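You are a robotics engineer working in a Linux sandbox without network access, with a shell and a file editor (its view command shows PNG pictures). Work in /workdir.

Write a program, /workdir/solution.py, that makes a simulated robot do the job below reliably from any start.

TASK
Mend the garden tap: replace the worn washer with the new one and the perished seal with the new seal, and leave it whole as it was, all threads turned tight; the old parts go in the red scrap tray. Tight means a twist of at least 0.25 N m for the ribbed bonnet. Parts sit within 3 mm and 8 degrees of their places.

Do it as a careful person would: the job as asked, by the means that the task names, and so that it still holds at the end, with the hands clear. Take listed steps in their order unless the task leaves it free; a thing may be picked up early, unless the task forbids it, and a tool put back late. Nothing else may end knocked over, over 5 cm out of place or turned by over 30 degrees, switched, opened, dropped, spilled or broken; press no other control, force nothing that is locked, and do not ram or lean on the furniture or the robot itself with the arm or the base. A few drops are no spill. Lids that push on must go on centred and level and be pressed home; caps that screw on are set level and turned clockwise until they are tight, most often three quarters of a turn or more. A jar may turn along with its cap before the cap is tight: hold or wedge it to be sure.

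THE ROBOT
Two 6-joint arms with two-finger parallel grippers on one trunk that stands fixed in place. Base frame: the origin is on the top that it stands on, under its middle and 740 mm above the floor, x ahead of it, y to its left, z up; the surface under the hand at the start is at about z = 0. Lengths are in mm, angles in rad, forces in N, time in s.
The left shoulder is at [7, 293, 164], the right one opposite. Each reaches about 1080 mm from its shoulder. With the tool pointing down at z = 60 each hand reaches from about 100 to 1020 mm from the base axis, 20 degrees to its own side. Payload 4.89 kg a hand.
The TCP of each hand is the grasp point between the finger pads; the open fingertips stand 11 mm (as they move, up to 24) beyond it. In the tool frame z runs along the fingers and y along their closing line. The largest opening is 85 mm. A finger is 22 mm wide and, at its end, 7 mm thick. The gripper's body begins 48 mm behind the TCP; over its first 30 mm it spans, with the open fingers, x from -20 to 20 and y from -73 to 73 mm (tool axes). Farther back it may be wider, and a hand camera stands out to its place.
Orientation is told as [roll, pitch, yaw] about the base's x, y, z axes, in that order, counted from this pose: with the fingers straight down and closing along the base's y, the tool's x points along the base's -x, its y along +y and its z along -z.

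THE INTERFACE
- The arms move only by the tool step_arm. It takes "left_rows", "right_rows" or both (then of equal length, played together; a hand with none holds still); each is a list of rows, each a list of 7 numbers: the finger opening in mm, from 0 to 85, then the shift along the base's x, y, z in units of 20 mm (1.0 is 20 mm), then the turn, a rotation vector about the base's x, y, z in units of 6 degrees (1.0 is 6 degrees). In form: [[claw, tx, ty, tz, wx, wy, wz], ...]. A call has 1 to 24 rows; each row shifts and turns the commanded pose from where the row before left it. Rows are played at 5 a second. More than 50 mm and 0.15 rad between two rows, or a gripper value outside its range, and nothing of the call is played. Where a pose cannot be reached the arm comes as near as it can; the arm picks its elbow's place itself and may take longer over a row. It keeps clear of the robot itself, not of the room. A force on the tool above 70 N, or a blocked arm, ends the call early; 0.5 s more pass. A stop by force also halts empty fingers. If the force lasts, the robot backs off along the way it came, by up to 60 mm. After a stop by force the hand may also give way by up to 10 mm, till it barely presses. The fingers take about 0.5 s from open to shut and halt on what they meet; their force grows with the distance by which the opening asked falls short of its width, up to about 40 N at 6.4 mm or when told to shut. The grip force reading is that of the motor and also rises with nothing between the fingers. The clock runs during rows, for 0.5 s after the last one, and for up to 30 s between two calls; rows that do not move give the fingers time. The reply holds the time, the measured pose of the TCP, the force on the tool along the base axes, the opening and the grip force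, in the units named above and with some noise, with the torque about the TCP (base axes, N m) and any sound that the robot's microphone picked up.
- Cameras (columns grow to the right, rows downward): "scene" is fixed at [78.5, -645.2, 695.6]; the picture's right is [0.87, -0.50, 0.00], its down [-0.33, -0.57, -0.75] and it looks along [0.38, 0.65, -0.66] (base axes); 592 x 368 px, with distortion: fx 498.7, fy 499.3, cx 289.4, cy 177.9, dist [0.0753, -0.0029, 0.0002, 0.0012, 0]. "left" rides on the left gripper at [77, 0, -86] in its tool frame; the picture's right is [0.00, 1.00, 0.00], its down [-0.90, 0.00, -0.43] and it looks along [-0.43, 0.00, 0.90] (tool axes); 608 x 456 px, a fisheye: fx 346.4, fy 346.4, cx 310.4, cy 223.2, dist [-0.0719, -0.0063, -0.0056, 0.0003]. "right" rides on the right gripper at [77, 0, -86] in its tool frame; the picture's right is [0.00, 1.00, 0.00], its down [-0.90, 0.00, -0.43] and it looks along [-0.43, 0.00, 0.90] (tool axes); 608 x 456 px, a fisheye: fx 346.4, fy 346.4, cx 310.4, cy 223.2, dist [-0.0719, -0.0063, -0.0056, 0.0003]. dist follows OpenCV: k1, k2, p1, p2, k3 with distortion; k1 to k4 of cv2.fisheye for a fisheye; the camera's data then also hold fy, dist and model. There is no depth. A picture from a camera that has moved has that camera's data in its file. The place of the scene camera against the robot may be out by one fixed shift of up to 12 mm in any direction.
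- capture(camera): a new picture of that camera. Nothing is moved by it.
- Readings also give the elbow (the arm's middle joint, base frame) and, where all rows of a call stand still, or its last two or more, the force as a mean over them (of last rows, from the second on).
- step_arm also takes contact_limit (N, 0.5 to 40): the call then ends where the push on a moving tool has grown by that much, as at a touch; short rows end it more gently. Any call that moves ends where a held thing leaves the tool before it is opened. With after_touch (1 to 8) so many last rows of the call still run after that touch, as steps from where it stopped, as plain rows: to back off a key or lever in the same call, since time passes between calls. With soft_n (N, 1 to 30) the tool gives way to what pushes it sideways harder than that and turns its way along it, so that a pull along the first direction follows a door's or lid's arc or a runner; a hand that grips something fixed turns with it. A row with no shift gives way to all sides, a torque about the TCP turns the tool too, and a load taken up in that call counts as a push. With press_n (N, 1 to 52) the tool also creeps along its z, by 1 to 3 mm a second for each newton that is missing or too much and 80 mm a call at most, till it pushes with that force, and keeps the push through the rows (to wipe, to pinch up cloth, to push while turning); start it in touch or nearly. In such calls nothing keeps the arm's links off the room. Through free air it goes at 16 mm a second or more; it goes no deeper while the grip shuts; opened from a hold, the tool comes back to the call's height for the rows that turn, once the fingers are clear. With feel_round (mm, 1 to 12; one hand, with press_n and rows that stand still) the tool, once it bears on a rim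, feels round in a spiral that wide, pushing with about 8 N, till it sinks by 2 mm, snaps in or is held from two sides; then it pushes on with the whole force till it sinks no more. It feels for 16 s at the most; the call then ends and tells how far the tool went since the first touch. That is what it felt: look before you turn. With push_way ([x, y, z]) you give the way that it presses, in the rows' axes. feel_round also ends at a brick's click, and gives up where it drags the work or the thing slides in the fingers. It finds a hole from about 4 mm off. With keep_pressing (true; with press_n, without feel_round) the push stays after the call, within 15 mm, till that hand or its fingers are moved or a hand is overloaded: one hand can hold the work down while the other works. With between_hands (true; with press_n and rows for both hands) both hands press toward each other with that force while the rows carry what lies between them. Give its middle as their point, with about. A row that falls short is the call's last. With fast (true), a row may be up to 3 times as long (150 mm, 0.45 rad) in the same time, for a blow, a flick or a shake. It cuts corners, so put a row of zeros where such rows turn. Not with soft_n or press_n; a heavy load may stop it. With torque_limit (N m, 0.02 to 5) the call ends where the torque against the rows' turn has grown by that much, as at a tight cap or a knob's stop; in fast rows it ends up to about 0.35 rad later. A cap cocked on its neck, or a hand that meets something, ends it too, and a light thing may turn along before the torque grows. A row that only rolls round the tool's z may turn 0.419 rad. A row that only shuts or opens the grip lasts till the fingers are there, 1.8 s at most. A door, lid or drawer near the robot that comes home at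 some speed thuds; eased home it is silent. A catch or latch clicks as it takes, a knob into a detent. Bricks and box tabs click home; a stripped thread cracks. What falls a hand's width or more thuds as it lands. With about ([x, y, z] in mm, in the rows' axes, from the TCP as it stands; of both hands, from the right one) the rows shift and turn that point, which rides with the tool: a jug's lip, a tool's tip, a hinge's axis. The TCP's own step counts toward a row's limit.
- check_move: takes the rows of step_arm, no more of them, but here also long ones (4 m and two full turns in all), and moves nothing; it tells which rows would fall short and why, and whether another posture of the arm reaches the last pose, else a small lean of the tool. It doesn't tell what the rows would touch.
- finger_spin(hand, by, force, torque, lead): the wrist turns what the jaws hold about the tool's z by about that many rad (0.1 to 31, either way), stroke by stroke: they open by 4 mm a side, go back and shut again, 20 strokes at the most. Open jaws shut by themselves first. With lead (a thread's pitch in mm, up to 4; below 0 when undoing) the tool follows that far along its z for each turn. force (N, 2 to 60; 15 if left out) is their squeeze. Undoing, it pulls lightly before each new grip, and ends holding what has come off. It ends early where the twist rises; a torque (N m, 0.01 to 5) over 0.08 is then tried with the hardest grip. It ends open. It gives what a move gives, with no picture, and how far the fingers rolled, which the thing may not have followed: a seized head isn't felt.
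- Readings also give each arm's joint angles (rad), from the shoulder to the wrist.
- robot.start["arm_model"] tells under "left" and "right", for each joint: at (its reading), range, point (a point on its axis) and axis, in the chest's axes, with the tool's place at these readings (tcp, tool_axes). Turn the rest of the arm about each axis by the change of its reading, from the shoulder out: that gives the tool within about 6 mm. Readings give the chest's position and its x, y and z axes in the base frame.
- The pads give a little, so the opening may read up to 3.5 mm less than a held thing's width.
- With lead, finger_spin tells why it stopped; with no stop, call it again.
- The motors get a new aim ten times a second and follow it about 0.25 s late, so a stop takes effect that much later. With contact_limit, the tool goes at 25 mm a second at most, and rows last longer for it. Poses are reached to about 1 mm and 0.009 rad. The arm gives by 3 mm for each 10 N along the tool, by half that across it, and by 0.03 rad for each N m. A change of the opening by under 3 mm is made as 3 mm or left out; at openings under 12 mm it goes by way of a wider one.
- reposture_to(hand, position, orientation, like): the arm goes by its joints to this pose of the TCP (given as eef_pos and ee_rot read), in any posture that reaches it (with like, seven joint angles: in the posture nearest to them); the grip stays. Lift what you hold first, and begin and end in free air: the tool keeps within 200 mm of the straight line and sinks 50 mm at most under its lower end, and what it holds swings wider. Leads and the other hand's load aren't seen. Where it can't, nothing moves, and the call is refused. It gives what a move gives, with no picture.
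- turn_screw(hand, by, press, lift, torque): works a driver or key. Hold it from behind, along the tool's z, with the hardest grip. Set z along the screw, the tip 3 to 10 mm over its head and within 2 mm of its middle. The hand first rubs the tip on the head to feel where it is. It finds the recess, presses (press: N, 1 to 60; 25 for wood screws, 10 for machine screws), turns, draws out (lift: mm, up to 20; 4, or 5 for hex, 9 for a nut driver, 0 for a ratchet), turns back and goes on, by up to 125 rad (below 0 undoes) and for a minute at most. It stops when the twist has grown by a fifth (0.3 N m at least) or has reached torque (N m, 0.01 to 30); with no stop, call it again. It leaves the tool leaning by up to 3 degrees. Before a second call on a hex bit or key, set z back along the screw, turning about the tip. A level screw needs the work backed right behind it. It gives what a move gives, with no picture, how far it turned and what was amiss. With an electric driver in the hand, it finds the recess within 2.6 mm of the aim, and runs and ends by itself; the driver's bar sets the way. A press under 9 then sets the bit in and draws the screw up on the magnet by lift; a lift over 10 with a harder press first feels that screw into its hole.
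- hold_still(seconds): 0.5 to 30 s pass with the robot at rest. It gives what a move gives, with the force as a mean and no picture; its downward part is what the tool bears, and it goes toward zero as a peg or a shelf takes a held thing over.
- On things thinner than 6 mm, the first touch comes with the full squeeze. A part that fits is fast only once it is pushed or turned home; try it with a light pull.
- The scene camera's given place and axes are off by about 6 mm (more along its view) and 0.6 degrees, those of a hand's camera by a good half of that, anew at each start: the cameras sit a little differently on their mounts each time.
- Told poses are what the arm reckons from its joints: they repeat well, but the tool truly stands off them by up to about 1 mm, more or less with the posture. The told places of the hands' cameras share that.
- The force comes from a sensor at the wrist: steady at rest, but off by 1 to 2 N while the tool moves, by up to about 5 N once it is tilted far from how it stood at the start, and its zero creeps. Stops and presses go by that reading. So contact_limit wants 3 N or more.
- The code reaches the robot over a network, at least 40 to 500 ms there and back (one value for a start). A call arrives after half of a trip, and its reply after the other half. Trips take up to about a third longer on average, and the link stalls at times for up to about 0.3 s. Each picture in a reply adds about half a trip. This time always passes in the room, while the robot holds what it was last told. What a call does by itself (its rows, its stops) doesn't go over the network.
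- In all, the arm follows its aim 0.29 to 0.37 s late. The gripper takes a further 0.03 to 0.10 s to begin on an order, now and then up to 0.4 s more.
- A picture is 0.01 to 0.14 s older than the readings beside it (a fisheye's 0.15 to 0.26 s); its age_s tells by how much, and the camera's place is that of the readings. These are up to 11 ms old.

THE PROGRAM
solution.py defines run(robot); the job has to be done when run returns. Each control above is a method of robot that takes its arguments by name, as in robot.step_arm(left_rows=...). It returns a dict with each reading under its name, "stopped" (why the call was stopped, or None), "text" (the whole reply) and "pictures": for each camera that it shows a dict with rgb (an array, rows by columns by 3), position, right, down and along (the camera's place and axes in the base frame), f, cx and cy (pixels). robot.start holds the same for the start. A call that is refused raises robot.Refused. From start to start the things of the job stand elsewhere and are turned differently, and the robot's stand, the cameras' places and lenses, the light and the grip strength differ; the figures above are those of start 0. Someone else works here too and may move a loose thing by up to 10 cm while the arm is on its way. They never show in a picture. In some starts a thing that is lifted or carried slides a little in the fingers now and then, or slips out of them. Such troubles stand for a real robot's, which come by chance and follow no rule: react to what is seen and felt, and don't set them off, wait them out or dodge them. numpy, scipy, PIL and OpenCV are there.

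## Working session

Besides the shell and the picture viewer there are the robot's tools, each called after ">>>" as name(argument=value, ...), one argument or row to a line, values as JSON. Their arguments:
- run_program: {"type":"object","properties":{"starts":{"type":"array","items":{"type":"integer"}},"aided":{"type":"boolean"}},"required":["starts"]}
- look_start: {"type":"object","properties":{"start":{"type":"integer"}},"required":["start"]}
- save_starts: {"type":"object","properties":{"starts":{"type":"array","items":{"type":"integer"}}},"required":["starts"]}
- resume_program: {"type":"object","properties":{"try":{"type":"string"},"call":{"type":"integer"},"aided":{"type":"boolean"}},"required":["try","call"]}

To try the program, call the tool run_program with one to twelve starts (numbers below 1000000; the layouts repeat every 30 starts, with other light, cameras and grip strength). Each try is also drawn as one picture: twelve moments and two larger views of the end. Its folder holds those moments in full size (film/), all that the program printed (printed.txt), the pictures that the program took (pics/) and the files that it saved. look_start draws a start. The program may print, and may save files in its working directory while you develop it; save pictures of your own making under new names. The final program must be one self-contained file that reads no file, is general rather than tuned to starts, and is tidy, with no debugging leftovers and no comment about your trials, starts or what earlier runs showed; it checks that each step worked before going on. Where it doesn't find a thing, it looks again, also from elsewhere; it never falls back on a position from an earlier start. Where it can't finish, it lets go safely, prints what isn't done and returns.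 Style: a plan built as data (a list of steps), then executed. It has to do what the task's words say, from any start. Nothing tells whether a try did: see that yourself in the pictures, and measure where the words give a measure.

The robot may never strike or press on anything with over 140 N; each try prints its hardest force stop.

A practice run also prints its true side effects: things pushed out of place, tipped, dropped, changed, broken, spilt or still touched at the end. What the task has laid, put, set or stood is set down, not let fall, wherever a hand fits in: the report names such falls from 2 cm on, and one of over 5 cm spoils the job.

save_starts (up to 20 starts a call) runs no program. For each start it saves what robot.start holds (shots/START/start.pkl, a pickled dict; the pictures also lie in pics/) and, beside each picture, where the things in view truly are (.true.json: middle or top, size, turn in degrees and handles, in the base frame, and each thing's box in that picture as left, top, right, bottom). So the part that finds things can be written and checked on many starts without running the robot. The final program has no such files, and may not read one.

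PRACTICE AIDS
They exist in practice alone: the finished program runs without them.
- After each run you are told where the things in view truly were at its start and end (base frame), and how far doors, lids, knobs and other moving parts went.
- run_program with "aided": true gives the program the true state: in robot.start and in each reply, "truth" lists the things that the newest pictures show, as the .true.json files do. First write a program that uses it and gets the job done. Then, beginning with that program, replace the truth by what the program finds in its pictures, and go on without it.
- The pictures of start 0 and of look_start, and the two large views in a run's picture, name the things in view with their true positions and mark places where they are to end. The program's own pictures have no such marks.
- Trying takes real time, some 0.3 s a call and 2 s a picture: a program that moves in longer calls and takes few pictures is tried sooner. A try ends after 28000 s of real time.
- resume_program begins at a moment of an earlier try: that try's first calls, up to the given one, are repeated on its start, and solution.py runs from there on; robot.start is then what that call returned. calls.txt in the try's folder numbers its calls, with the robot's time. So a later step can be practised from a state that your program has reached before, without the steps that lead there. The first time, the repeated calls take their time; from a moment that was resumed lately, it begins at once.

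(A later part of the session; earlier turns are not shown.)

>>> run_program(
  starts=[540,541,544,546,549,551,555,557,559,562,565,568],
)

```text
start 540: the program ran to its end; ended at 633 s after 317 calls; force stops 0; side effects: none; picture: runs/098_start540/film.png
truly, at the start (base frame, mm): new washer middle [427.0, -39.0, 16.0], turned 81.0 degrees; new seal middle [307.0, -209.0, 21.0], turned -127.0 degrees; brass spindle middle [268.0, -50.0, 125.0], turned -90.0 degrees; ribbed bonnet middle [268.0, -50.0, 110.0], turned -90.0 degrees; blue handwheel middle [268.0, -50.0, 152.0], turned -90.0 degrees; perished seal middle [268.0, -50.0, 90.0], turned -90.0 degrees; tap scrap top [288.0, 200.0, 4.0], turned -90.0 degrees; garden tap leaflet middle [560.0, -97.0, 133.0], turned -92.0 degrees; lid middle [678.0, 430.0, 153.0], turned -90.0 degrees; red scrap tray middle [288.0, 200.0, 11.0], turned -90.0 degrees
truly, at the end (base frame, mm): new washer middle [268.0, -50.0, 104.0], turned 111.0 degrees; new seal middle [268.0, -49.0, 90.0], turned 156.0 degrees; brass spindle middle [267.0, -50.0, 125.0], turned -90.0 degrees; ribbed bonnet middle [268.0, -50.0, 110.0], turned -89.0 degrees; blue handwheel middle [267.0, -50.0, 152.0], turned -89.0 degrees; worn washer middle [288.0, 229.0, 20.0], turned 0.0 degrees; perished seal middle [287.0, 175.0, 6.0], turned 45.0 degrees; tap scrap top [288.0, 200.0, 4.0], turned -90.0 degrees; single bobbin block middle [311.0, -211.0, 11.0], turned -127.0 degrees; garden tap leaflet middle [560.0, -97.0, 133.0], turned -92.0 degrees; red scrap tray middle [288.0, 200.0, 11.0], turned -90.0 degrees
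The tap is mended.

start 541: the program ran to its end; ended at 633 s after 321 calls; force stops 0; side effects: none; picture: runs/098_start541/film.png
truly, at the start (base frame, mm): new washer middle [309.0, -267.0, 16.0], turned 117.0 degrees; new seal middle [431.0, -147.0, 21.0], turned -117.0 degrees; brass spindle middle [268.0, -100.0, 125.0], turned -90.0 degrees; ribbed bonnet middle [268.0, -100.0, 110.0], turned -90.0 degrees; blue handwheel middle [268.0, -100.0, 152.0], turned -90.0 degrees; perished seal middle [268.0, -100.0, 90.0], turned -90.0 degrees; tap scrap top [288.0, 150.0, 4.0], turned -90.0 degrees; garden tap leaflet middle [636.0, -38.0, 133.0], turned -95.0 degrees; single bobbin block middle [431.0, -147.0, 11.0], turned -117.0 degrees; lid middle [678.0, 380.0, 153.0], turned -90.0 degrees; steel parts dish middle [648.0, -620.0, 21.0], turned -90.0 degrees
truly, at the end (base frame, mm): new washer middle [269.0, -100.0, 104.0], turned -149.0 degrees; new seal middle [269.0, -100.0, 90.0], turned 120.0 degrees; ribbed bonnet middle [268.0, -100.0, 110.0], turned -74.0 degrees; blue handwheel middle [269.0, -100.0, 152.0], turned -90.0 degrees; worn washer middle [287.0, 175.0, 20.0], turned 0.0 degrees; perished seal middle [290.0, 123.0, 6.0], turned 121.0 degrees; tap scrap top [287.0, 149.0, 4.0], turned -90.0 degrees; single bobbin block middle [436.0, -143.0, 11.0], turned -117.0 degrees; red scrap tray middle [287.0, 149.0, 11.0], turned -90.0 degrees; garden tap leaflet middle [636.0, -38.0, 133.0], turned -95.0 degrees
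The tap is mended.

start 544: the program ran to its end; ended at 556 s after 325 calls; force stops 0; side effects: none; picture: runs/098_start544/film.png
truly, at the start (base frame, mm): new washer middle [242.0, -179.0, 16.0], turned -129.0 degrees; new seal middle [355.0, -220.0, 21.0], turned -68.0 degrees; brass spindle middle [268.0, -50.0, 125.0], turned -90.0 degrees; ribbed bonnet middle [268.0, -50.0, 110.0], turned -90.0 degrees; blue handwheel middle [268.0, -50.0, 152.0], turned -90.0 degrees; perished seal middle [268.0, -50.0, 90.0], turned -90.0 degrees; tap scrap top [288.0, 200.0, 4.0], turned -90.0 degrees; garden tap leaflet middle [596.0, 81.0, 133.0], turned -82.0 degrees; steel parts dish middle [648.0, -570.0, 21.0], turned -90.0 degrees; red scrap tray middle [288.0, 200.0, 11.0], turned -90.0 degrees; single bobbin block middle [355.0, -220.0, 11.0], turned -68.0 degrees; lid middle [678.0, 430.0, 153.0], turned -90.0 degrees
truly, at the end (base frame, mm): new washer middle [269.0, -49.0, 104.0], turned -30.0 degrees; new seal middle [268.0, -50.0, 90.0], turned 41.0 degrees; ribbed bonnet middle [268.0, -50.0, 110.0], turned -92.0 degrees; blue handwheel middle [268.0, -49.0, 152.0], turned -90.0 degrees; worn washer middle [288.0, 227.0, 20.0], turned 0.0 degrees; perished seal middle [289.0, 175.0, 6.0], turned 120.0 degrees; tap scrap top [288.0, 200.0, 4.0], turned -90.0 degrees; single bobbin block middle [351.0, -218.0, 11.0], turned -68.0 degrees; red scrap tray middle [288.0, 200.0, 11.0], turned -90.0 degrees; garden tap leaflet middle [596.0, 81.0, 133.0], turned -82.0 degrees
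The tap is mended.

start 546: the program ran to its end; ended at 553 s after 323 calls; force stops 0; side effects: none; picture: runs/098_start546/film.png
truly, at the start (base frame, mm): new washer middle [254.0, -135.0, 16.0], turned -52.0 degrees; new seal middle [240.0, -202.0, 21.0], turned -71.0 degrees; ribbed bonnet middle [218.0, 0.0, 110.0], turned -90.0 degrees; blue handwheel middle [218.0, 0.0, 152.0], turned -90.0 degrees; perished seal middle [218.0, 0.0, 90.0], turned -90.0 degrees; tap scrap top [238.0, 250.0, 4.0], turned -90.0 degrees; garden tap leaflet middle [427.0, 108.0, 133.0], turned -93.0 degrees
truly, at the end (base frame, mm): new washer middle [218.0, -1.0, 104.0], turned 33.0 degrees; new seal middle [218.0, 0.0, 90.0], turned -123.0 degrees; ribbed bonnet middle [218.0, 0.0, 110.0], turned -93.0 degrees; blue handwheel middle [218.0, -1.0, 152.0], turned -90.0 degrees; worn washer middle [238.0, 279.0, 20.0], turned 0.0 degrees; perished seal middle [237.0, 223.0, 6.0], turned 120.0 degrees; tap scrap top [238.0, 250.0, 4.0], turned -90.0 degrees; garden tap leaflet middle [427.0, 108.0, 133.0], turned -93.0 degrees; single bobbin block middle [242.0, -203.0, 11.0], turned -71.0 degrees; red scrap tray middle [238.0, 250.0, 11.0], turned -90.0 degrees
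The tap is mended.

start 549: the program ran to its end; ended at 648 s after 328 calls; force stops 0; side effects: none; picture: runs/098_start549/film.png
truly, at the start (base frame, mm): new washer middle [235.0, -279.0, 16.0], turned -43.0 degrees; new seal middle [168.0, -187.0, 21.0], turned -60.0 degrees; brass spindle middle [168.0, -50.0, 125.0], turned -90.0 degrees; ribbed bonnet middle [168.0, -50.0, 110.0], turned -90.0 degrees; blue handwheel middle [168.0, -50.0, 152.0], turned -90.0 degrees; perished seal middle [168.0, -50.0, 90.0], turned -90.0 degrees; tap scrap top [188.0, 200.0, 4.0], turned -90.0 degrees; garden tap leaflet middle [386.0, -188.0, 133.0], turned -93.0 degrees; steel parts dish middle [548.0, -570.0, 21.0], turned -90.0 degrees
truly, at the end (base frame, mm): new washer middle [168.0, -50.0, 104.0], turned -73.0 degrees; new seal middle [167.0, -50.0, 90.0], turned 153.0 degrees; ribbed bonnet middle [168.0, -50.0, 110.0], turned -92.0 degrees; blue handwheel middle [168.0, -51.0, 152.0], turned -90.0 degrees; worn washer middle [188.0, 230.0, 20.0], turned 0.0 degrees; perished seal middle [186.0, 176.0, 6.0], turned 46.0 degrees; tap scrap top [187.0, 200.0, 4.0], turned -90.0 degrees; single bobbin block middle [168.0, -187.0, 11.0], turned -60.0 degrees; garden tap leaflet middle [386.0, -188.0, 133.0], turned -93.0 degrees; red scrap tray middle [187.0, 200.0, 11.0], turned -90.0 degrees
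The tap is mended.

start 551: the program ran to its end; ended at 550 s after 312 calls; force stops 0; side effects: none; picture: runs/098_start551/film.png
truly, at the start (base frame, mm): new washer middle [53.0, -80.0, 16.0], turned -63.0 degrees; new seal middle [381.0, -150.0, 21.0], turned -93.0 degrees; ribbed bonnet middle [218.0, -50.0, 110.0], turned -90.0 degrees; blue handwheel middle [218.0, -50.0, 152.0], turned -90.0 degrees; perished seal middle [218.0, -50.0, 90.0], turned -90.0 degrees; tap scrap top [238.0, 200.0, 4.0], turned -90.0 degrees; garden tap leaflet middle [579.0, -71.0, 133.0], turned -96.0 degrees; lid middle [628.0, 430.0, 153.0], turned -90.0 degrees; single bobbin block middle [381.0, -150.0, 11.0], turned -93.0 degrees; penetrating oil can middle [628.0, 430.0, 81.0], turned -90.0 degrees
truly, at the end (base frame, mm): new seal middle [218.0, -50.0, 90.0], turned -162.0 degrees; ribbed bonnet middle [218.0, -50.0, 110.0], turned -89.0 degrees; blue handwheel middle [218.0, -49.0, 152.0], turned -88.0 degrees; worn washer middle [241.0, 226.0, 20.0], turned 0.0 degrees; perished seal middle [239.0, 175.0, 6.0], turned 120.0 degrees; tap scrap top [240.0, 197.0, 4.0], turned -90.0 degrees; single bobbin block middle [386.0, -152.0, 11.0], turned -93.0 degrees; red scrap tray middle [240.0, 197.0, 11.0], turned -90.0 degrees; garden tap leaflet middle [579.0, -71.0, 133.0], turned -96.0 degrees
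The tap is mended.

start 555: the program ran to its end; ended at 595 s after 313 calls; force stops 0; side effects: none; picture: runs/098_start555/film.png
truly, at the start (base frame, mm): new washer middle [186.0, -113.0, 16.0], turned 81.0 degrees; new seal middle [338.0, -335.0, 21.0], turned -106.0 degrees; brass spindle middle [268.0, -150.0, 125.0], turned -90.0 degrees; ribbed bonnet middle [268.0, -150.0, 110.0], turned -90.0 degrees; blue handwheel middle [268.0, -150.0, 152.0], turned -90.0 degrees; perished seal middle [268.0, -150.0, 90.0], turned -90.0 degrees; tap scrap top [288.0, 100.0, 4.0], turned -90.0 degrees; garden tap leaflet middle [578.0, -227.0, 133.0], turned -77.0 degrees
truly, at the end (base frame, mm): new washer middle [267.0, -150.0, 104.0], turned 169.0 degrees; new seal middle [267.0, -151.0, 90.0], turned 120.0 degrees; ribbed bonnet middle [268.0, -150.0, 110.0], turned -106.0 degrees; blue handwheel middle [268.0, -150.0, 152.0], turned -90.0 degrees; worn washer middle [285.0, 127.0, 20.0], turned 0.0 degrees; perished seal middle [286.0, 76.0, 6.0], turned 44.0 degrees; tap scrap top [286.0, 98.0, 4.0], turned -90.0 degrees; single bobbin block middle [343.0, -331.0, 11.0], turned -106.0 degrees; red scrap tray middle [286.0, 98.0, 11.0], turned -90.0 degrees; garden tap leaflet middle [578.0, -227.0, 133.0], turned -77.0 degrees
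The tap is mended.

start 557: the program ran to its end; ended at 603 s after 334 calls; force stops 0; side effects: none; picture: runs/098_start557/film.png
truly, at the start (base frame, mm): new washer middle [94.0, -210.0, 16.0], turned -29.0 degrees; new seal middle [220.0, -211.0, 21.0], turned -91.0 degrees; brass spindle middle [218.0, -50.0, 125.0], turned -90.0 degrees; ribbed bonnet middle [218.0, -50.0, 110.0], turned -90.0 degrees; blue handwheel middle [218.0, -50.0, 152.0], turned -90.0 degrees; perished seal middle [218.0, -50.0, 90.0], turned -90.0 degrees; tap scrap top [238.0, 200.0, 4.0], turned -90.0 degrees; garden tap leaflet middle [502.0, -177.0, 133.0], turned -96.0 degrees; steel parts dish middle [598.0, -570.0, 21.0], turned -90.0 degrees; lid middle [628.0, 430.0, 153.0], turned -90.0 degrees
truly, at the end (base frame, mm): new seal middle [218.0, -49.0, 90.0], turned 28.0 degrees; ribbed bonnet middle [218.0, -50.0, 110.0], turned -95.0 degrees; blue handwheel middle [218.0, -49.0, 152.0], turned -90.0 degrees; worn washer middle [240.0, 224.0, 20.0], turned 1.0 degrees; perished seal middle [239.0, 174.0, 6.0], turned 120.0 degrees; tap scrap top [239.0, 197.0, 4.0], turned -90.0 degrees; single bobbin block middle [219.0, -211.0, 11.0], turned -91.0 degrees; garden tap leaflet middle [502.0, -177.0, 133.0], turned -96.0 degrees; red scrap tray middle [239.0, 197.0, 11.0], turned -90.0 degrees
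The tap is mended.

start 559: the program ran to its end; ended at 679 s after 328 calls; force stops 0; side effects: none; picture: runs/098_start559/film.png
truly, at the start (base frame, mm): new washer middle [369.0, -114.0, 16.0], turned -168.0 degrees; new seal middle [321.0, -332.0, 21.0], turned -97.0 degrees; brass spindle middle [268.0, -150.0, 125.0], turned -90.0 degrees; ribbed bonnet middle [268.0, -150.0, 110.0], turned -90.0 degrees; blue handwheel middle [268.0, -150.0, 152.0], turned -90.0 degrees; perished seal middle [268.0, -150.0, 90.0], turned -90.0 degrees; tap scrap top [288.0, 100.0, 4.0], turned -90.0 degrees; garden tap leaflet middle [556.0, -256.0, 133.0], turned -99.0 degrees; lid middle [678.0, 330.0, 153.0], turned -90.0 degrees; steel parts dish middle [648.0, -670.0, 21.0], turned -90.0 degrees; single bobbin block middle [321.0, -332.0, 11.0], turned -97.0 degrees
truly, at the end (base frame, mm): new washer middle [269.0, -149.0, 104.0], turned -77.0 degrees; new seal middle [269.0, -150.0, 90.0], turned 28.0 degrees; ribbed bonnet middle [268.0, -150.0, 110.0], turned -88.0 degrees; blue handwheel middle [268.0, -149.0, 152.0], turned -90.0 degrees; worn washer middle [288.0, 130.0, 20.0], turned 0.0 degrees; perished seal middle [290.0, 75.0, 6.0], turned 121.0 degrees; tap scrap top [288.0, 100.0, 4.0], turned -90.0 degrees; single bobbin block middle [318.0, -331.0, 11.0], turned -96.0 degrees; garden tap leaflet middle [556.0, -256.0, 133.0], turned -99.0 degrees; red scrap tray middle [288.0, 100.0, 11.0], turned -90.0 degrees
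The tap is mended.

start 562: the program ran to its end; ended at 612 s after 318 calls; force stops 0; side effects: none; picture: runs/098_start562/film.png
truly, at the start (base frame, mm): new washer middle [170.0, -126.0, 16.0], turned -101.0 degrees; new seal middle [381.0, -221.0, 21.0], turned -103.0 degrees; brass spindle middle [268.0, -150.0, 125.0], turned -90.0 degrees; ribbed bonnet middle [268.0, -150.0, 110.0], turned -90.0 degrees; blue handwheel middle [268.0, -150.0, 152.0], turned -90.0 degrees; perished seal middle [268.0, -150.0, 90.0], turned -90.0 degrees; tap scrap top [288.0, 100.0, 4.0], turned -90.0 degrees; garden tap leaflet middle [552.0, -155.0, 133.0], turned -90.0 degrees; lid middle [678.0, 330.0, 153.0], turned -90.0 degrees; steel parts dish middle [648.0, -670.0, 21.0], turned -90.0 degrees; penetrating oil can middle [678.0, 330.0, 81.0], turned -90.0 degrees
truly, at the end (base frame, mm): new washer middle [268.0, -150.0, 104.0], turned -10.0 degrees; new seal middle [268.0, -150.0, 90.0], turned -158.0 degrees; ribbed bonnet middle [268.0, -150.0, 110.0], turned -85.0 degrees; blue handwheel middle [268.0, -151.0, 152.0], turned -90.0 degrees; worn washer middle [289.0, 128.0, 20.0], turned 1.0 degrees; perished seal middle [289.0, 74.0, 6.0], turned 118.0 degrees; tap scrap top [289.0, 99.0, 4.0], turned -90.0 degrees; single bobbin block middle [385.0, -223.0, 11.0], turned -103.0 degrees; garden tap leaflet middle [552.0, -155.0, 133.0], turned -90.0 degrees; red scrap tray middle [289.0, 99.0, 11.0], turned -90.0 degrees
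The tap is mended.

start 565: the program ran to its end; ended at 651 s after 354 calls; force stops 0; side effects: none; picture: runs/098_start565/film.png
truly, at the start (base frame, mm): new washer middle [178.0, -83.0, 16.0], turned 116.0 degrees; new seal middle [222.0, -191.0, 21.0], turned -123.0 degrees; ribbed bonnet middle [268.0, -50.0, 110.0], turned -90.0 degrees; blue handwheel middle [268.0, -50.0, 152.0], turned -90.0 degrees; perished seal middle [268.0, -50.0, 90.0], turned -90.0 degrees; tap scrap top [288.0, 200.0, 4.0], turned -90.0 degrees; garden tap leaflet middle [608.0, -48.0, 133.0], turned -102.0 degrees; red scrap tray middle [288.0, 200.0, 11.0], turned -90.0 degrees
truly, at the end (base frame, mm): new washer middle [268.0, -49.0, 104.0], turned -154.0 degrees; new seal middle [268.0, -50.0, 90.0], turned 155.0 degrees; ribbed bonnet middle [268.0, -50.0, 110.0], turned -89.0 degrees; blue handwheel middle [267.0, -50.0, 152.0], turned -90.0 degrees; worn washer middle [287.0, 230.0, 20.0], turned 0.0 degrees; perished seal middle [287.0, 175.0, 6.0], turned 46.0 degrees; tap scrap top [288.0, 200.0, 4.0], turned -90.0 degrees; single bobbin block middle [227.0, -192.0, 11.0], turned -123.0 degrees; red scrap tray middle [288.0, 200.0, 11.0], turned -90.0 degrees; garden tap leaflet middle [608.0, -48.0, 133.0], turned -102.0 degrees
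put the perished seal in the scrap tray: the old seal slipped out of the fingers
The tap is mended.

start 568: the program ran to its end; ended at 583 s after 349 calls; force stops 0; side effects: none; picture: runs/098_start568/film.png
truly, at the start (base frame, mm): new washer middle [184.0, -303.0, 16.0], turned -76.0 degrees; new seal middle [442.0, -105.0, 21.0], turned -52.0 degrees; ribbed bonnet middle [268.0, -50.0, 110.0], turned -90.0 degrees; blue handwheel middle [268.0, -50.0, 152.0], turned -90.0 degrees; perished seal middle [268.0, -50.0, 90.0], turned -90.0 degrees; tap scrap top [288.0, 200.0, 4.0], turned -90.0 degrees; garden tap leaflet middle [619.0, -91.0, 133.0], turned -91.0 degrees; single bobbin block middle [442.0, -105.0, 11.0], turned -52.0 degrees; red scrap tray middle [288.0, 200.0, 11.0], turned -90.0 degrees
truly, at the end (base frame, mm): new washer middle [268.0, -50.0, 104.0], turned -116.0 degrees; new seal middle [268.0, -50.0, 90.0], turned 14.0 degrees; ribbed bonnet middle [268.0, -50.0, 110.0], turned -106.0 degrees; blue handwheel middle [268.0, -50.0, 152.0], turned -90.0 degrees; worn washer middle [290.0, 229.0, 20.0], turned 0.0 degrees; perished seal middle [289.0, 173.0, 6.0], turned 120.0 degrees; tap scrap top [288.0, 200.0, 4.0], turned -90.0 degrees; single bobbin block middle [441.0, -106.0, 11.0], turned -52.0 degrees; red scrap tray middle [288.0, 200.0, 11.0], turned -90.0 degrees; garden tap leaflet middle [619.0, -91.0, 133.0], turned -91.0 degrees
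screw the bonnet on tight: the bonnet is not down and tight
The tap is mended.
```

```bash
cd /workdir; for s in 568 562; do echo $s; python - <<E
L=[l.split() for l in open('/workdir/runs/098_start$s/calls.txt')]
L=[l for l in L if l and l[0].isdigit()]
n=len(L); out=[]
for a,b in zip(L[-106:-1],L[-105:]): out.append(f"{b[0]}:{b[3][:2]}{float(b[1])-float(a[1]):.1f}")
print(' '.join(out))
E
done; grep -n "not down and tight\|does not go" runs/*/log.txt runs/*/printed.txt 2>/dev/null | cut -c1-160 | tail
```

```text
568
245:st4.4 246:st1.2 247:st1.1 248:st3.0 249:st1.4 250:st1.6 251:ch0.0 252:ch0.1 253:st2.6 254:ca0.0 255:st1.3 256:st3.2 257:st1.5 258:st5.6 259:st1.8 260:st4.4 261:st0.9 262:st3.8 263:st1.6 264:st3.6 265:st1.9 266:st7.1 267:st1.0 268:st1.6 269:st3.6 270:st1.8 271:st6.9 272:st1.0 273:st1.5 274:st3.6 275:st1.9 276:st4.4 277:st1.4 278:st1.0 279:st0.9 280:st1.8 281:st1.0 282:st0.9 283:st1.0 284:st0.9 285:st1.0 286:st1.0 287:st1.0 288:st1.0 289:st1.0 290:st0.9 291:st1.0 292:st1.0 293:st0.9 294:st1.0 295:st0.9 296:st1.0 297:st1.0 298:st0.9 299:st1.0 300:st1.0 301:st0.9 302:st1.0 303:st1.0 304:st0.9 305:st1.0 306:st1.4 307:st1.7 308:st1.0 309:ch0.1 310:st3.7 311:st1.2 312:st4.0 313:st2.0 314:st5.6 315:st1.0 316:st1.6 317:st3.5 318:st1.9 319:st1.6 320:st1.6 321:st0.9 322:st1.0 323:st1.4 324:st0.9 325:st1.0 326:st1.0 327:st0.9 328:st1.0 329:st0.9 330:st1.4 331:st1.8 332:ch0.0 333:st5.2 334:ca0.1 335:st1.4 336:st2.8 337:st1.4 338:st4.5 339:st1.2 340:st1.1 341:st2.6 342:st1.2 343:st1.1 344:st1.2 345:st1.0 346:st1.3 347:st1.6 348:st1.0 349:st3.3
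562
214:st1.6 215:st2.6 216:st1.6 217:st4.4 218:st1.3 219:st1.4 220:st2.9 221:st1.6 222:st1.6 223:st1.1 224:st1.4 225:ca0.3 226:st2.8 227:ca0.3 228:ch1.0 229:st2.1 230:st2.0 231:st1.4 232:st1.4 233:st1.7 234:st2.6 235:st1.9 236:st2.3 237:st1.5 238:st1.2 239:st1.4 240:ca0.3 241:st2.8 242:ca0.3 243:ch1.1 244:st2.5 245:ca0.3 246:st1.7 247:st3.1 248:st1.6 249:st4.6 250:st3.3 251:st1.5 252:st1.8 253:ch0.3 254:ch0.3 255:st3.6 256:ca0.3 257:st1.6 258:st3.4 259:st1.5 260:st5.6 261:st1.4 262:st1.4 263:st4.2 264:st1.2 265:st4.0 266:st1.8 267:st3.7 268:st2.0 269:st4.4 270:st1.4 271:st3.7 272:st2.1 273:st3.9 274:st1.4 275:st3.8 276:st2.0 277:st4.4 278:st1.4 279:st3.7 280:st2.1 281:st6.1 282:st1.2 283:st1.8 284:st3.8 285:st2.0 286:st1.5 287:st1.4 288:st1.2 289:st1.1 290:st2.2 291:st1.2 292:st1.2 293:st1.5 294:st2.0 295:ch0.3 296:st5.8 297:st2.2 298:ca0.3 299:st1.8 300:st2.9 301:st2.3 302:st3.1 303:st1.4 304:st1.4 305:st1.6 306:st1.4 307:st1.4 308:st1.4 309:st1.3 310:st1.4 311:st1.4 312:st1.3 313:st1.4 314:st1.2 315:st1.5 316:st1.8 317:st1.2 318:st3.1
runs/086_start466/log.txt:805:<! offer Trouble('the bonnet does not go into its place') 
runs/086_start466/log.txt:806:<! screw_on_bonnet Trouble('the bonnet does not go into its place') 
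runs/056_start167/printed.txt:1:put in the new washer: the new washer does not go into its place
runs/057_start181/printed.txt:5:screw the bonnet on tight: the bonnet does not go into its place
runs/069_start340/printed.txt:1:put the spindle back: the spindle does not go into its place
runs/069_start346/printed.txt:3:screw the bonnet on tight: the bonnet does not go into its place
runs/072_start399/printed.txt:4:screw the bonnet on tight: the bonnet is not down and tight
runs/072_start407/printed.txt:4:screw the bonnet on tight: the bonnet does not go into its place
runs/086_start466/printed.txt:4:screw the bonnet on tight: the bonnet does not go into its place
runs/098_start568/printed.txt:1:screw the bonnet on tight: the bonnet is not down and tight
```

View /workdir/runs/098_start568/film.png

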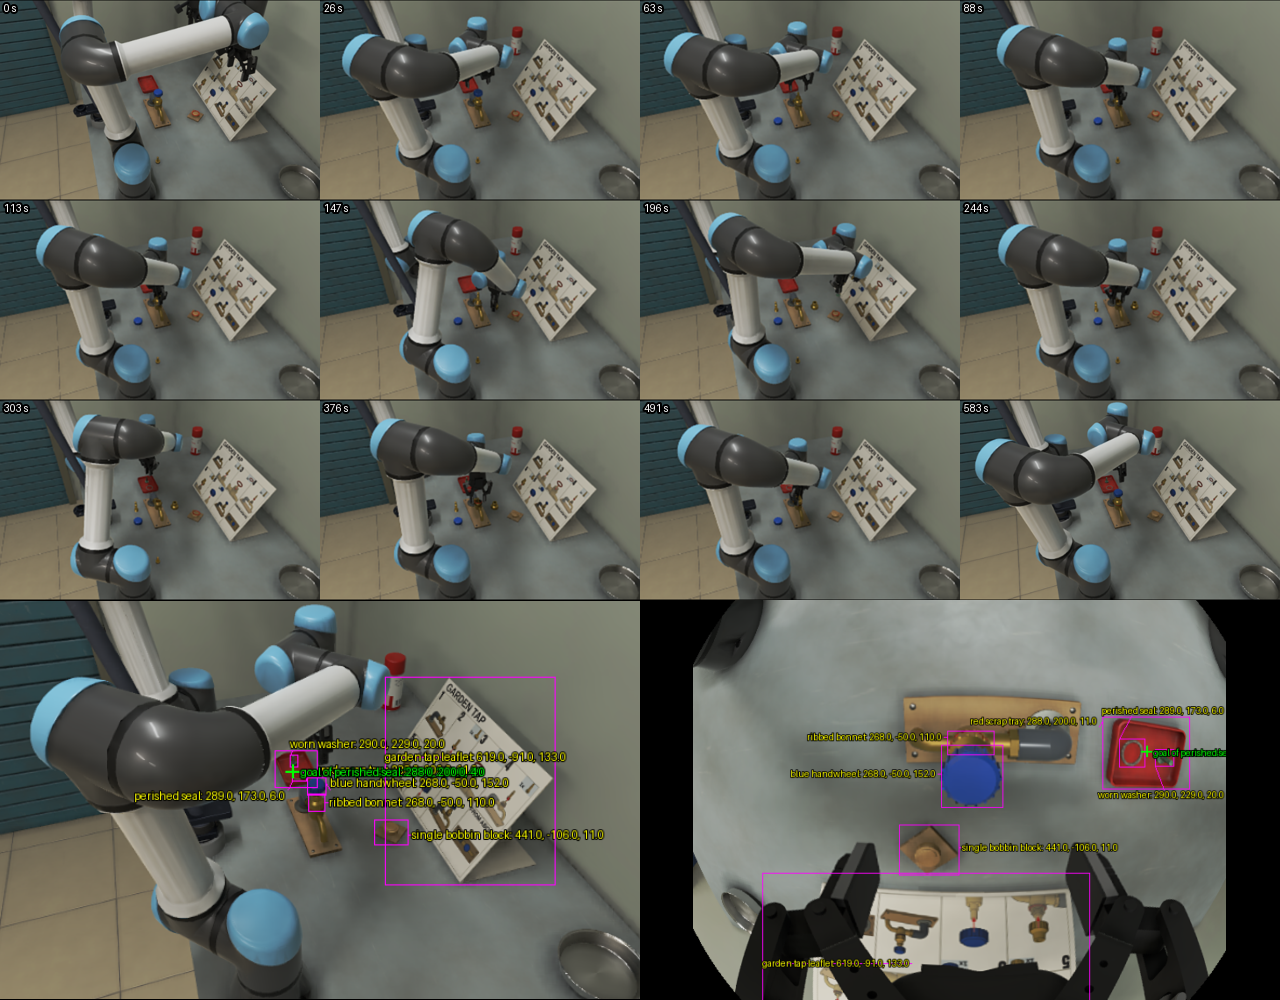

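```bash
cd /workdir && md5sum solution.py final_v6.py && wc -l solution.py && python3 -m py_compile solution.py && echo compiled && grep -nE "open\(|pickle|truth|imwrite|\.save\(|np\.load|imread" solution.py; grep -n "print(" solution.py; ls | tail -30
```

```text
e62e1e0df62e1ba00d4623df889c7663  solution.py
e62e1e0df62e1ba00d4623df889c7663  final_v6.py
1815 solution.py
compiled
1809:            print(f"{title}: {trouble}")
1813:            print("Not done:", "; ".join(step[0] for step in PLAN[index:]))
1815:    print("The tap is mended.")
__pycache__
dev
final_v4.py
final_v5.py
final_v6.py
mk.sh
pics
runs
shots
solution.py
src
src_v1
src_v2
src_v3
src_v4
src_v5
src_v5a
src_v6
start0
v
```

>>> run_program(
  starts=[572,573,575,577,578,580,582,583,584,586,588,590],
)

```text
start 572: the program ran to its end; ended at 575 s after 332 calls; force stops 0; side effects: none; picture: runs/099_start572/film.png
truly, at the start (base frame, mm): new washer middle [378.0, -118.0, 16.0], turned -77.0 degrees; new seal middle [284.0, -216.0, 21.0], turned -117.0 degrees; brass spindle middle [268.0, -50.0, 125.0], turned -90.0 degrees; ribbed bonnet middle [268.0, -50.0, 110.0], turned -90.0 degrees; blue handwheel middle [268.0, -50.0, 152.0], turned -90.0 degrees; perished seal middle [268.0, -50.0, 90.0], turned -90.0 degrees; tap scrap top [288.0, 200.0, 4.0], turned -90.0 degrees; steel parts dish middle [648.0, -570.0, 21.0], turned -90.0 degrees; garden tap leaflet middle [527.0, -91.0, 133.0], turned -96.0 degrees; red scrap tray middle [288.0, 200.0, 11.0], turned -90.0 degrees; lid middle [678.0, 430.0, 153.0], turned -90.0 degrees
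truly, at the end (base frame, mm): new washer middle [268.0, -50.0, 104.0], turned 13.0 degrees; new seal middle [268.0, -49.0, 90.0], turned 121.0 degrees; ribbed bonnet middle [268.0, -50.0, 110.0], turned -92.0 degrees; blue handwheel middle [267.0, -50.0, 152.0], turned -90.0 degrees; worn washer middle [289.0, 227.0, 20.0], turned 0.0 degrees; perished seal middle [287.0, 175.0, 6.0], turned 105.0 degrees; tap scrap top [289.0, 196.0, 4.0], turned -90.0 degrees; single bobbin block middle [288.0, -213.0, 11.0], turned -117.0 degrees; garden tap leaflet middle [527.0, -91.0, 133.0], turned -96.0 degrees; red scrap tray middle [289.0, 196.0, 11.0], turned -90.0 degrees
The tap is mended.

start 573: the program ran to its end; ended at 700 s after 329 calls; force stops 0; side effects: none; picture: runs/099_start573/film.png
truly, at the start (base frame, mm): new washer middle [141.0, -212.0, 16.0], turned 104.0 degrees; new seal middle [321.0, -153.0, 21.0], turned -57.0 degrees; brass spindle middle [218.0, -100.0, 125.0], turned -90.0 degrees; ribbed bonnet middle [218.0, -100.0, 110.0], turned -90.0 degrees; blue handwheel middle [218.0, -100.0, 152.0], turned -90.0 degrees; perished seal middle [218.0, -100.0, 90.0], turned -90.0 degrees; tap scrap top [238.0, 150.0, 4.0], turned -90.0 degrees; garden tap leaflet middle [513.0, -85.0, 133.0], turned -94.0 degrees; steel parts dish middle [598.0, -620.0, 21.0], turned -90.0 degrees; lid middle [628.0, 380.0, 153.0], turned -90.0 degrees
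truly, at the end (base frame, mm): new washer middle [218.0, -100.0, 104.0], turned 28.0 degrees; new seal middle [218.0, -99.0, 90.0], turned -174.0 degrees; ribbed bonnet middle [218.0, -100.0, 110.0], turned -91.0 degrees; blue handwheel middle [217.0, -100.0, 152.0], turned -90.0 degrees; worn washer middle [240.0, 179.0, 20.0], turned 0.0 degrees; perished seal middle [238.0, 126.0, 6.0], turned 121.0 degrees; tap scrap top [238.0, 150.0, 4.0], turned -90.0 degrees; single bobbin block middle [322.0, -153.0, 11.0], turned -56.0 degrees; garden tap leaflet middle [513.0, -85.0, 133.0], turned -94.0 degrees; red scrap tray middle [238.0, 150.0, 11.0], turned -90.0 degrees
The tap is mended.

start 575: the program ran to its end; ended at 585 s after 335 calls; force stops 0; side effects: none; picture: runs/099_start575/film.png
truly, at the start (base frame, mm): new washer middle [347.0, -120.0, 16.0], turned 162.0 degrees; new seal middle [209.0, -248.0, 21.0], turned -114.0 degrees; ribbed bonnet middle [268.0, -100.0, 110.0], turned -90.0 degrees; blue handwheel middle [268.0, -100.0, 152.0], turned -90.0 degrees; perished seal middle [268.0, -100.0, 90.0], turned -90.0 degrees; tap scrap top [288.0, 150.0, 4.0], turned -90.0 degrees; steel parts dish middle [648.0, -620.0, 21.0], turned -90.0 degrees; garden tap leaflet middle [566.0, -129.0, 133.0], turned -106.0 degrees
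truly, at the end (base frame, mm): new washer middle [267.0, -100.0, 104.0], turned -139.0 degrees; new seal middle [268.0, -100.0, 90.0], turned 113.0 degrees; ribbed bonnet middle [268.0, -100.0, 110.0], turned -92.0 degrees; blue handwheel middle [267.0, -100.0, 152.0], turned -90.0 degrees; worn washer middle [288.0, 180.0, 20.0], turned -45.0 degrees; perished seal middle [287.0, 124.0, 6.0], turned 105.0 degrees; tap scrap top [288.0, 150.0, 4.0], turned -90.0 degrees; single bobbin block middle [208.0, -249.0, 11.0], turned -115.0 degrees; garden tap leaflet middle [566.0, -129.0, 133.0], turned -106.0 degrees; red scrap tray middle [288.0, 150.0, 11.0], turned -90.0 degrees
The tap is mended.

start 577: the program ran to its end; ended at 562 s after 336 calls; force stops 0; side effects: none; picture: runs/099_start577/film.png
truly, at the start (base frame, mm): new washer middle [237.0, -224.0, 16.0], turned 35.0 degrees; new seal middle [349.0, -84.0, 21.0], turned -97.0 degrees; brass spindle middle [218.0, -50.0, 125.0], turned -90.0 degrees; ribbed bonnet middle [218.0, -50.0, 110.0], turned -90.0 degrees; blue handwheel middle [218.0, -50.0, 152.0], turned -90.0 degrees; perished seal middle [218.0, -50.0, 90.0], turned -90.0 degrees; tap scrap top [238.0, 200.0, 4.0], turned -90.0 degrees; garden tap leaflet middle [534.0, 54.0, 133.0], turned -95.0 degrees; steel parts dish middle [598.0, -570.0, 21.0], turned -90.0 degrees
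truly, at the end (base frame, mm): new washer middle [218.0, -51.0, 104.0], turned 119.0 degrees; new seal middle [218.0, -49.0, 90.0], turned -156.0 degrees; brass spindle middle [218.0, -50.0, 125.0], turned 178.0 degrees; ribbed bonnet middle [218.0, -50.0, 110.0], turned -98.0 degrees; blue handwheel middle [218.0, -50.0, 152.0], turned -90.0 degrees; worn washer middle [238.0, 228.0, 20.0], turned -1.0 degrees; perished seal middle [239.0, 174.0, 6.0], turned 120.0 degrees; tap scrap top [238.0, 200.0, 4.0], turned -90.0 degrees; single bobbin block middle [350.0, -85.0, 11.0], turned -98.0 degrees; red scrap tray middle [238.0, 200.0, 11.0], turned -90.0 degrees; garden tap leaflet middle [534.0, 54.0, 133.0], turned -95.0 degrees
lift out the spindle: the spindle slipped out of the fingers
The tap is mended.

start 578: the program ran to its end; ended at 565 s after 340 calls; force stops 0; side effects: none; picture: runs/099_start578/film.png
truly, at the start (base frame, mm): new washer middle [48.0, -92.0, 16.0], turned -116.0 degrees; new seal middle [286.0, -181.0, 21.0], turned -78.0 degrees; ribbed bonnet middle [268.0, 0.0, 110.0], turned -90.0 degrees; blue handwheel middle [268.0, 0.0, 152.0], turned -90.0 degrees; perished seal middle [268.0, 0.0, 90.0], turned -90.0 degrees; tap scrap top [288.0, 250.0, 4.0], turned -90.0 degrees; garden tap leaflet middle [534.0, -80.0, 133.0], turned -103.0 degrees; lid middle [678.0, 480.0, 153.0], turned -90.0 degrees; single bobbin block middle [286.0, -181.0, 11.0], turned -78.0 degrees; red scrap tray middle [288.0, 250.0, 11.0], turned -90.0 degrees; penetrating oil can middle [678.0, 480.0, 81.0], turned -90.0 degrees
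truly, at the end (base frame, mm): new seal middle [269.0, 0.0, 90.0], turned 160.0 degrees; ribbed bonnet middle [268.0, 0.0, 110.0], turned -99.0 degrees; blue handwheel middle [268.0, 0.0, 152.0], turned -90.0 degrees; worn washer middle [288.0, 278.0, 20.0], turned 1.0 degrees; perished seal middle [287.0, 226.0, 6.0], turned 117.0 degrees; tap scrap top [288.0, 250.0, 4.0], turned -90.0 degrees; single bobbin block middle [291.0, -178.0, 11.0], turned -78.0 degrees; garden tap leaflet middle [534.0, -80.0, 133.0], turned -103.0 degrees; red scrap tray middle [288.0, 250.0, 11.0], turned -90.0 degrees
The tap is mended.

start 580: the program ran to its end; ended at 540 s after 324 calls; force stops 0; side effects: none; picture: runs/099_start580/film.png
truly, at the start (base frame, mm): new washer middle [179.0, -56.0, 16.0], turned 91.0 degrees; new seal middle [282.0, -223.0, 21.0], turned -98.0 degrees; ribbed bonnet middle [268.0, -50.0, 110.0], turned -90.0 degrees; blue handwheel middle [268.0, -50.0, 152.0], turned -90.0 degrees; perished seal middle [268.0, -50.0, 90.0], turned -90.0 degrees; tap scrap top [288.0, 200.0, 4.0], turned -90.0 degrees; steel parts dish middle [648.0, -570.0, 21.0], turned -90.0 degrees; garden tap leaflet middle [524.0, -55.0, 133.0], turned -86.0 degrees; lid middle [678.0, 430.0, 153.0], turned -90.0 degrees; red scrap tray middle [288.0, 200.0, 11.0], turned -90.0 degrees
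truly, at the end (base frame, mm): new washer middle [268.0, -49.0, 104.0], turned 31.0 degrees; new seal middle [268.0, -50.0, 90.0], turned -177.0 degrees; ribbed bonnet middle [268.0, -50.0, 110.0], turned -90.0 degrees; blue handwheel middle [268.0, -49.0, 152.0], turned -90.0 degrees; worn washer middle [288.0, 230.0, 20.0], turned 0.0 degrees; perished seal middle [289.0, 174.0, 6.0], turned 121.0 degrees; tap scrap top [288.0, 200.0, 4.0], turned -90.0 degrees; garden tap leaflet middle [524.0, -55.0, 133.0], turned -86.0 degrees; single bobbin block middle [282.0, -222.0, 11.0], turned -99.0 degrees; red scrap tray middle [288.0, 200.0, 11.0], turned -90.0 degrees
The tap is mended.

start 582: the program ran to its end; ended at 661 s after 317 calls; force stops 0; side effects: none; picture: runs/099_start582/film.png
truly, at the start (base frame, mm): new washer middle [359.0, -17.0, 16.0], turned -109.0 degrees; new seal middle [387.0, -167.0, 21.0], turned -63.0 degrees; ribbed bonnet middle [268.0, 0.0, 110.0], turned -90.0 degrees; blue handwheel middle [268.0, 0.0, 152.0], turned -90.0 degrees; perished seal middle [268.0, 0.0, 90.0], turned -90.0 degrees; tap scrap top [288.0, 250.0, 4.0], turned -90.0 degrees; single bobbin block middle [387.0, -167.0, 11.0], turned -63.0 degrees; garden tap leaflet middle [598.0, 31.0, 133.0], turned -94.0 degrees; lid middle [678.0, 480.0, 153.0], turned -90.0 degrees; steel parts dish middle [648.0, -520.0, 21.0], turned -90.0 degrees
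truly, at the end (base frame, mm): new washer middle [268.0, 0.0, 104.0], turned -33.0 degrees; new seal middle [268.0, 0.0, 90.0], turned 40.0 degrees; ribbed bonnet middle [268.0, 0.0, 110.0], turned -151.0 degrees; blue handwheel middle [268.0, -1.0, 152.0], turned -90.0 degrees; worn washer middle [289.0, 278.0, 20.0], turned 0.0 degrees; perished seal middle [289.0, 223.0, 6.0], turned 120.0 degrees; tap scrap top [288.0, 250.0, 4.0], turned -90.0 degrees; single bobbin block middle [386.0, -167.0, 11.0], turned -64.0 degrees; red scrap tray middle [288.0, 250.0, 11.0], turned -90.0 degrees; garden tap leaflet middle [598.0, 31.0, 133.0], turned -94.0 degrees
The tap is mended.

start 583: the program ran to its end; ended at 846 s after 488 calls; force stops 0; side effects: none; picture: runs/099_start583/film.png
truly, at the start (base frame, mm): new washer middle [353.0, -29.0, 16.0], turned 38.0 degrees; new seal middle [248.0, -195.0, 21.0], turned -92.0 degrees; ribbed bonnet middle [268.0, -50.0, 110.0], turned -90.0 degrees; blue handwheel middle [268.0, -50.0, 152.0], turned -90.0 degrees; perished seal middle [268.0, -50.0, 90.0], turned -90.0 degrees; tap scrap top [288.0, 200.0, 4.0], turned -90.0 degrees; garden tap leaflet middle [504.0, -183.0, 133.0], turned -93.0 degrees; lid middle [678.0, 430.0, 153.0], turned -90.0 degrees; penetrating oil can middle [678.0, 430.0, 81.0], turned -90.0 degrees
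truly, at the end (base frame, mm): new washer middle [269.0, -50.0, 104.0], turned -24.0 degrees; new seal middle [268.0, -50.0, 90.0], turned -178.0 degrees; ribbed bonnet middle [268.0, -50.0, 110.0], turned -85.0 degrees; blue handwheel middle [269.0, -49.0, 152.0], turned -89.0 degrees; worn washer middle [288.0, 227.0, 20.0], turned 0.0 degrees; perished seal middle [289.0, 174.0, 6.0], turned 120.0 degrees; tap scrap top [288.0, 199.0, 4.0], turned -90.0 degrees; single bobbin block middle [253.0, -196.0, 11.0], turned -92.0 degrees; garden tap leaflet middle [504.0, -183.0, 133.0], turned -93.0 degrees; red scrap tray middle [288.0, 199.0, 11.0], turned -90.0 degrees
lift out the spindle: the spindle slipped out of the fingers
The tap is mended.

start 584: the program ran to its end; ended at 608 s after 357 calls; force stops 0; side effects: none; picture: runs/099_start584/film.png
truly, at the start (base frame, mm): new washer middle [472.0, -76.0, 16.0], turned 128.0 degrees; new seal middle [305.0, -138.0, 21.0], turned -90.0 degrees; ribbed bonnet middle [268.0, 0.0, 110.0], turned -90.0 degrees; blue handwheel middle [268.0, 0.0, 152.0], turned -90.0 degrees; perished seal middle [268.0, 0.0, 90.0], turned -90.0 degrees; tap scrap top [288.0, 250.0, 4.0], turned -90.0 degrees; garden tap leaflet middle [611.0, -72.0, 133.0], turned -87.0 degrees; red scrap tray middle [288.0, 250.0, 11.0], turned -90.0 degrees; single bobbin block middle [305.0, -138.0, 11.0], turned -90.0 degrees
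truly, at the end (base frame, mm): new washer middle [268.0, -1.0, 104.0], turned 155.0 degrees; new seal middle [268.0, 0.0, 90.0], turned 166.0 degrees; ribbed bonnet middle [268.0, 0.0, 110.0], turned -149.0 degrees; blue handwheel middle [268.0, -1.0, 152.0], turned -90.0 degrees; worn washer middle [288.0, 278.0, 20.0], turned 0.0 degrees; perished seal middle [287.0, 223.0, 6.0], turned 120.0 degrees; tap scrap top [288.0, 249.0, 4.0], turned -90.0 degrees; single bobbin block middle [311.0, -136.0, 11.0], turned -91.0 degrees; red scrap tray middle [288.0, 249.0, 11.0], turned -90.0 degrees; garden tap leaflet middle [611.0, -72.0, 133.0], turned -87.0 degrees
find the tap, the tray and the new parts: the tray, the new washer or the new seal is not to be seen
The tap is mended.

start 586: the program ran to its end; ended at 614 s after 338 calls; force stops 0; side effects: none; picture: runs/099_start586/film.png
truly, at the start (base frame, mm): new washer middle [284.0, -44.0, 16.0], turned 87.0 degrees; new seal middle [240.0, -174.0, 21.0], turned -127.0 degrees; brass spindle middle [168.0, -50.0, 125.0], turned -90.0 degrees; ribbed bonnet middle [168.0, -50.0, 110.0], turned -90.0 degrees; blue handwheel middle [168.0, -50.0, 152.0], turned -90.0 degrees; perished seal middle [168.0, -50.0, 90.0], turned -90.0 degrees; tap scrap top [188.0, 200.0, 4.0], turned -90.0 degrees; garden tap leaflet middle [503.0, -81.0, 133.0], turned -83.0 degrees; lid middle [578.0, 430.0, 153.0], turned -90.0 degrees
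truly, at the end (base frame, mm): new washer middle [167.0, -50.0, 104.0], turned -178.0 degrees; new seal middle [168.0, -50.0, 90.0], turned 176.0 degrees; ribbed bonnet middle [168.0, -50.0, 110.0], turned -87.0 degrees; blue handwheel middle [167.0, -50.0, 152.0], turned -90.0 degrees; worn washer middle [188.0, 228.0, 20.0], turned -1.0 degrees; perished seal middle [187.0, 175.0, 6.0], turned 46.0 degrees; tap scrap top [186.0, 198.0, 4.0], turned -90.0 degrees; single bobbin block middle [243.0, -177.0, 11.0], turned -128.0 degrees; red scrap tray middle [186.0, 198.0, 11.0], turned -90.0 degrees; garden tap leaflet middle [503.0, -81.0, 133.0], turned -83.0 degrees
The tap is mended.

start 588: the program ran to its end; ended at 712 s after 357 calls; force stops 0; side effects: none; picture: runs/099_start588/film.png
truly, at the start (base frame, mm): new washer middle [108.0, -96.0, 16.0], turned -71.0 degrees; new seal middle [357.0, -189.0, 21.0], turned -102.0 degrees; ribbed bonnet middle [268.0, 0.0, 110.0], turned -90.0 degrees; blue handwheel middle [268.0, 0.0, 152.0], turned -90.0 degrees; perished seal middle [268.0, 0.0, 90.0], turned -90.0 degrees; tap scrap top [288.0, 250.0, 4.0], turned -90.0 degrees; garden tap leaflet middle [544.0, 98.0, 133.0], turned -88.0 degrees; single bobbin block middle [357.0, -189.0, 11.0], turned -102.0 degrees; lid middle [678.0, 480.0, 153.0], turned -90.0 degrees
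truly, at the end (base frame, mm): new washer middle [268.0, 1.0, 104.0], turned 19.0 degrees; new seal middle [268.0, 0.0, 90.0], turned -161.0 degrees; ribbed bonnet middle [268.0, 0.0, 110.0], turned -91.0 degrees; blue handwheel middle [268.0, 1.0, 152.0], turned -90.0 degrees; worn washer middle [289.0, 279.0, 20.0], turned 0.0 degrees; perished seal middle [289.0, 225.0, 6.0], turned 103.0 degrees; tap scrap top [289.0, 249.0, 4.0], turned -90.0 degrees; single bobbin block middle [362.0, -192.0, 11.0], turned -102.0 degrees; garden tap leaflet middle [544.0, 98.0, 133.0], turned -88.0 degrees; red scrap tray middle [289.0, 249.0, 11.0], turned -90.0 degrees
The tap is mended.

start 590: the program ran to its end; ended at 562 s after 315 calls; force stops 0; side effects: none; picture: runs/099_start590/film.png
truly, at the start (base frame, mm): new washer middle [369.0, -137.0, 16.0], turned 108.0 degrees; new seal middle [223.0, -263.0, 21.0], turned -81.0 degrees; ribbed bonnet middle [268.0, -50.0, 110.0], turned -90.0 degrees; blue handwheel middle [268.0, -50.0, 152.0], turned -90.0 degrees; perished seal middle [268.0, -50.0, 90.0], turned -90.0 degrees; tap scrap top [288.0, 200.0, 4.0], turned -90.0 degrees; garden tap leaflet middle [615.0, -90.0, 133.0], turned -84.0 degrees; lid middle [678.0, 430.0, 153.0], turned -90.0 degrees
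truly, at the end (base frame, mm): new washer middle [268.0, -50.0, 104.0], turned -162.0 degrees; new seal middle [268.0, -50.0, 90.0], turned 123.0 degrees; ribbed bonnet middle [268.0, -50.0, 110.0], turned -92.0 degrees; blue handwheel middle [267.0, -50.0, 152.0], turned -90.0 degrees; worn washer middle [289.0, 227.0, 20.0], turned -45.0 degrees; perished seal middle [288.0, 174.0, 6.0], turned 120.0 degrees; tap scrap top [289.0, 197.0, 4.0], turned -90.0 degrees; single bobbin block middle [224.0, -262.0, 11.0], turned -80.0 degrees; red scrap tray middle [289.0, 197.0, 11.0], turned -90.0 degrees; garden tap leaflet middle [615.0, -90.0, 133.0], turned -84.0 degrees
The tap is mended.
```

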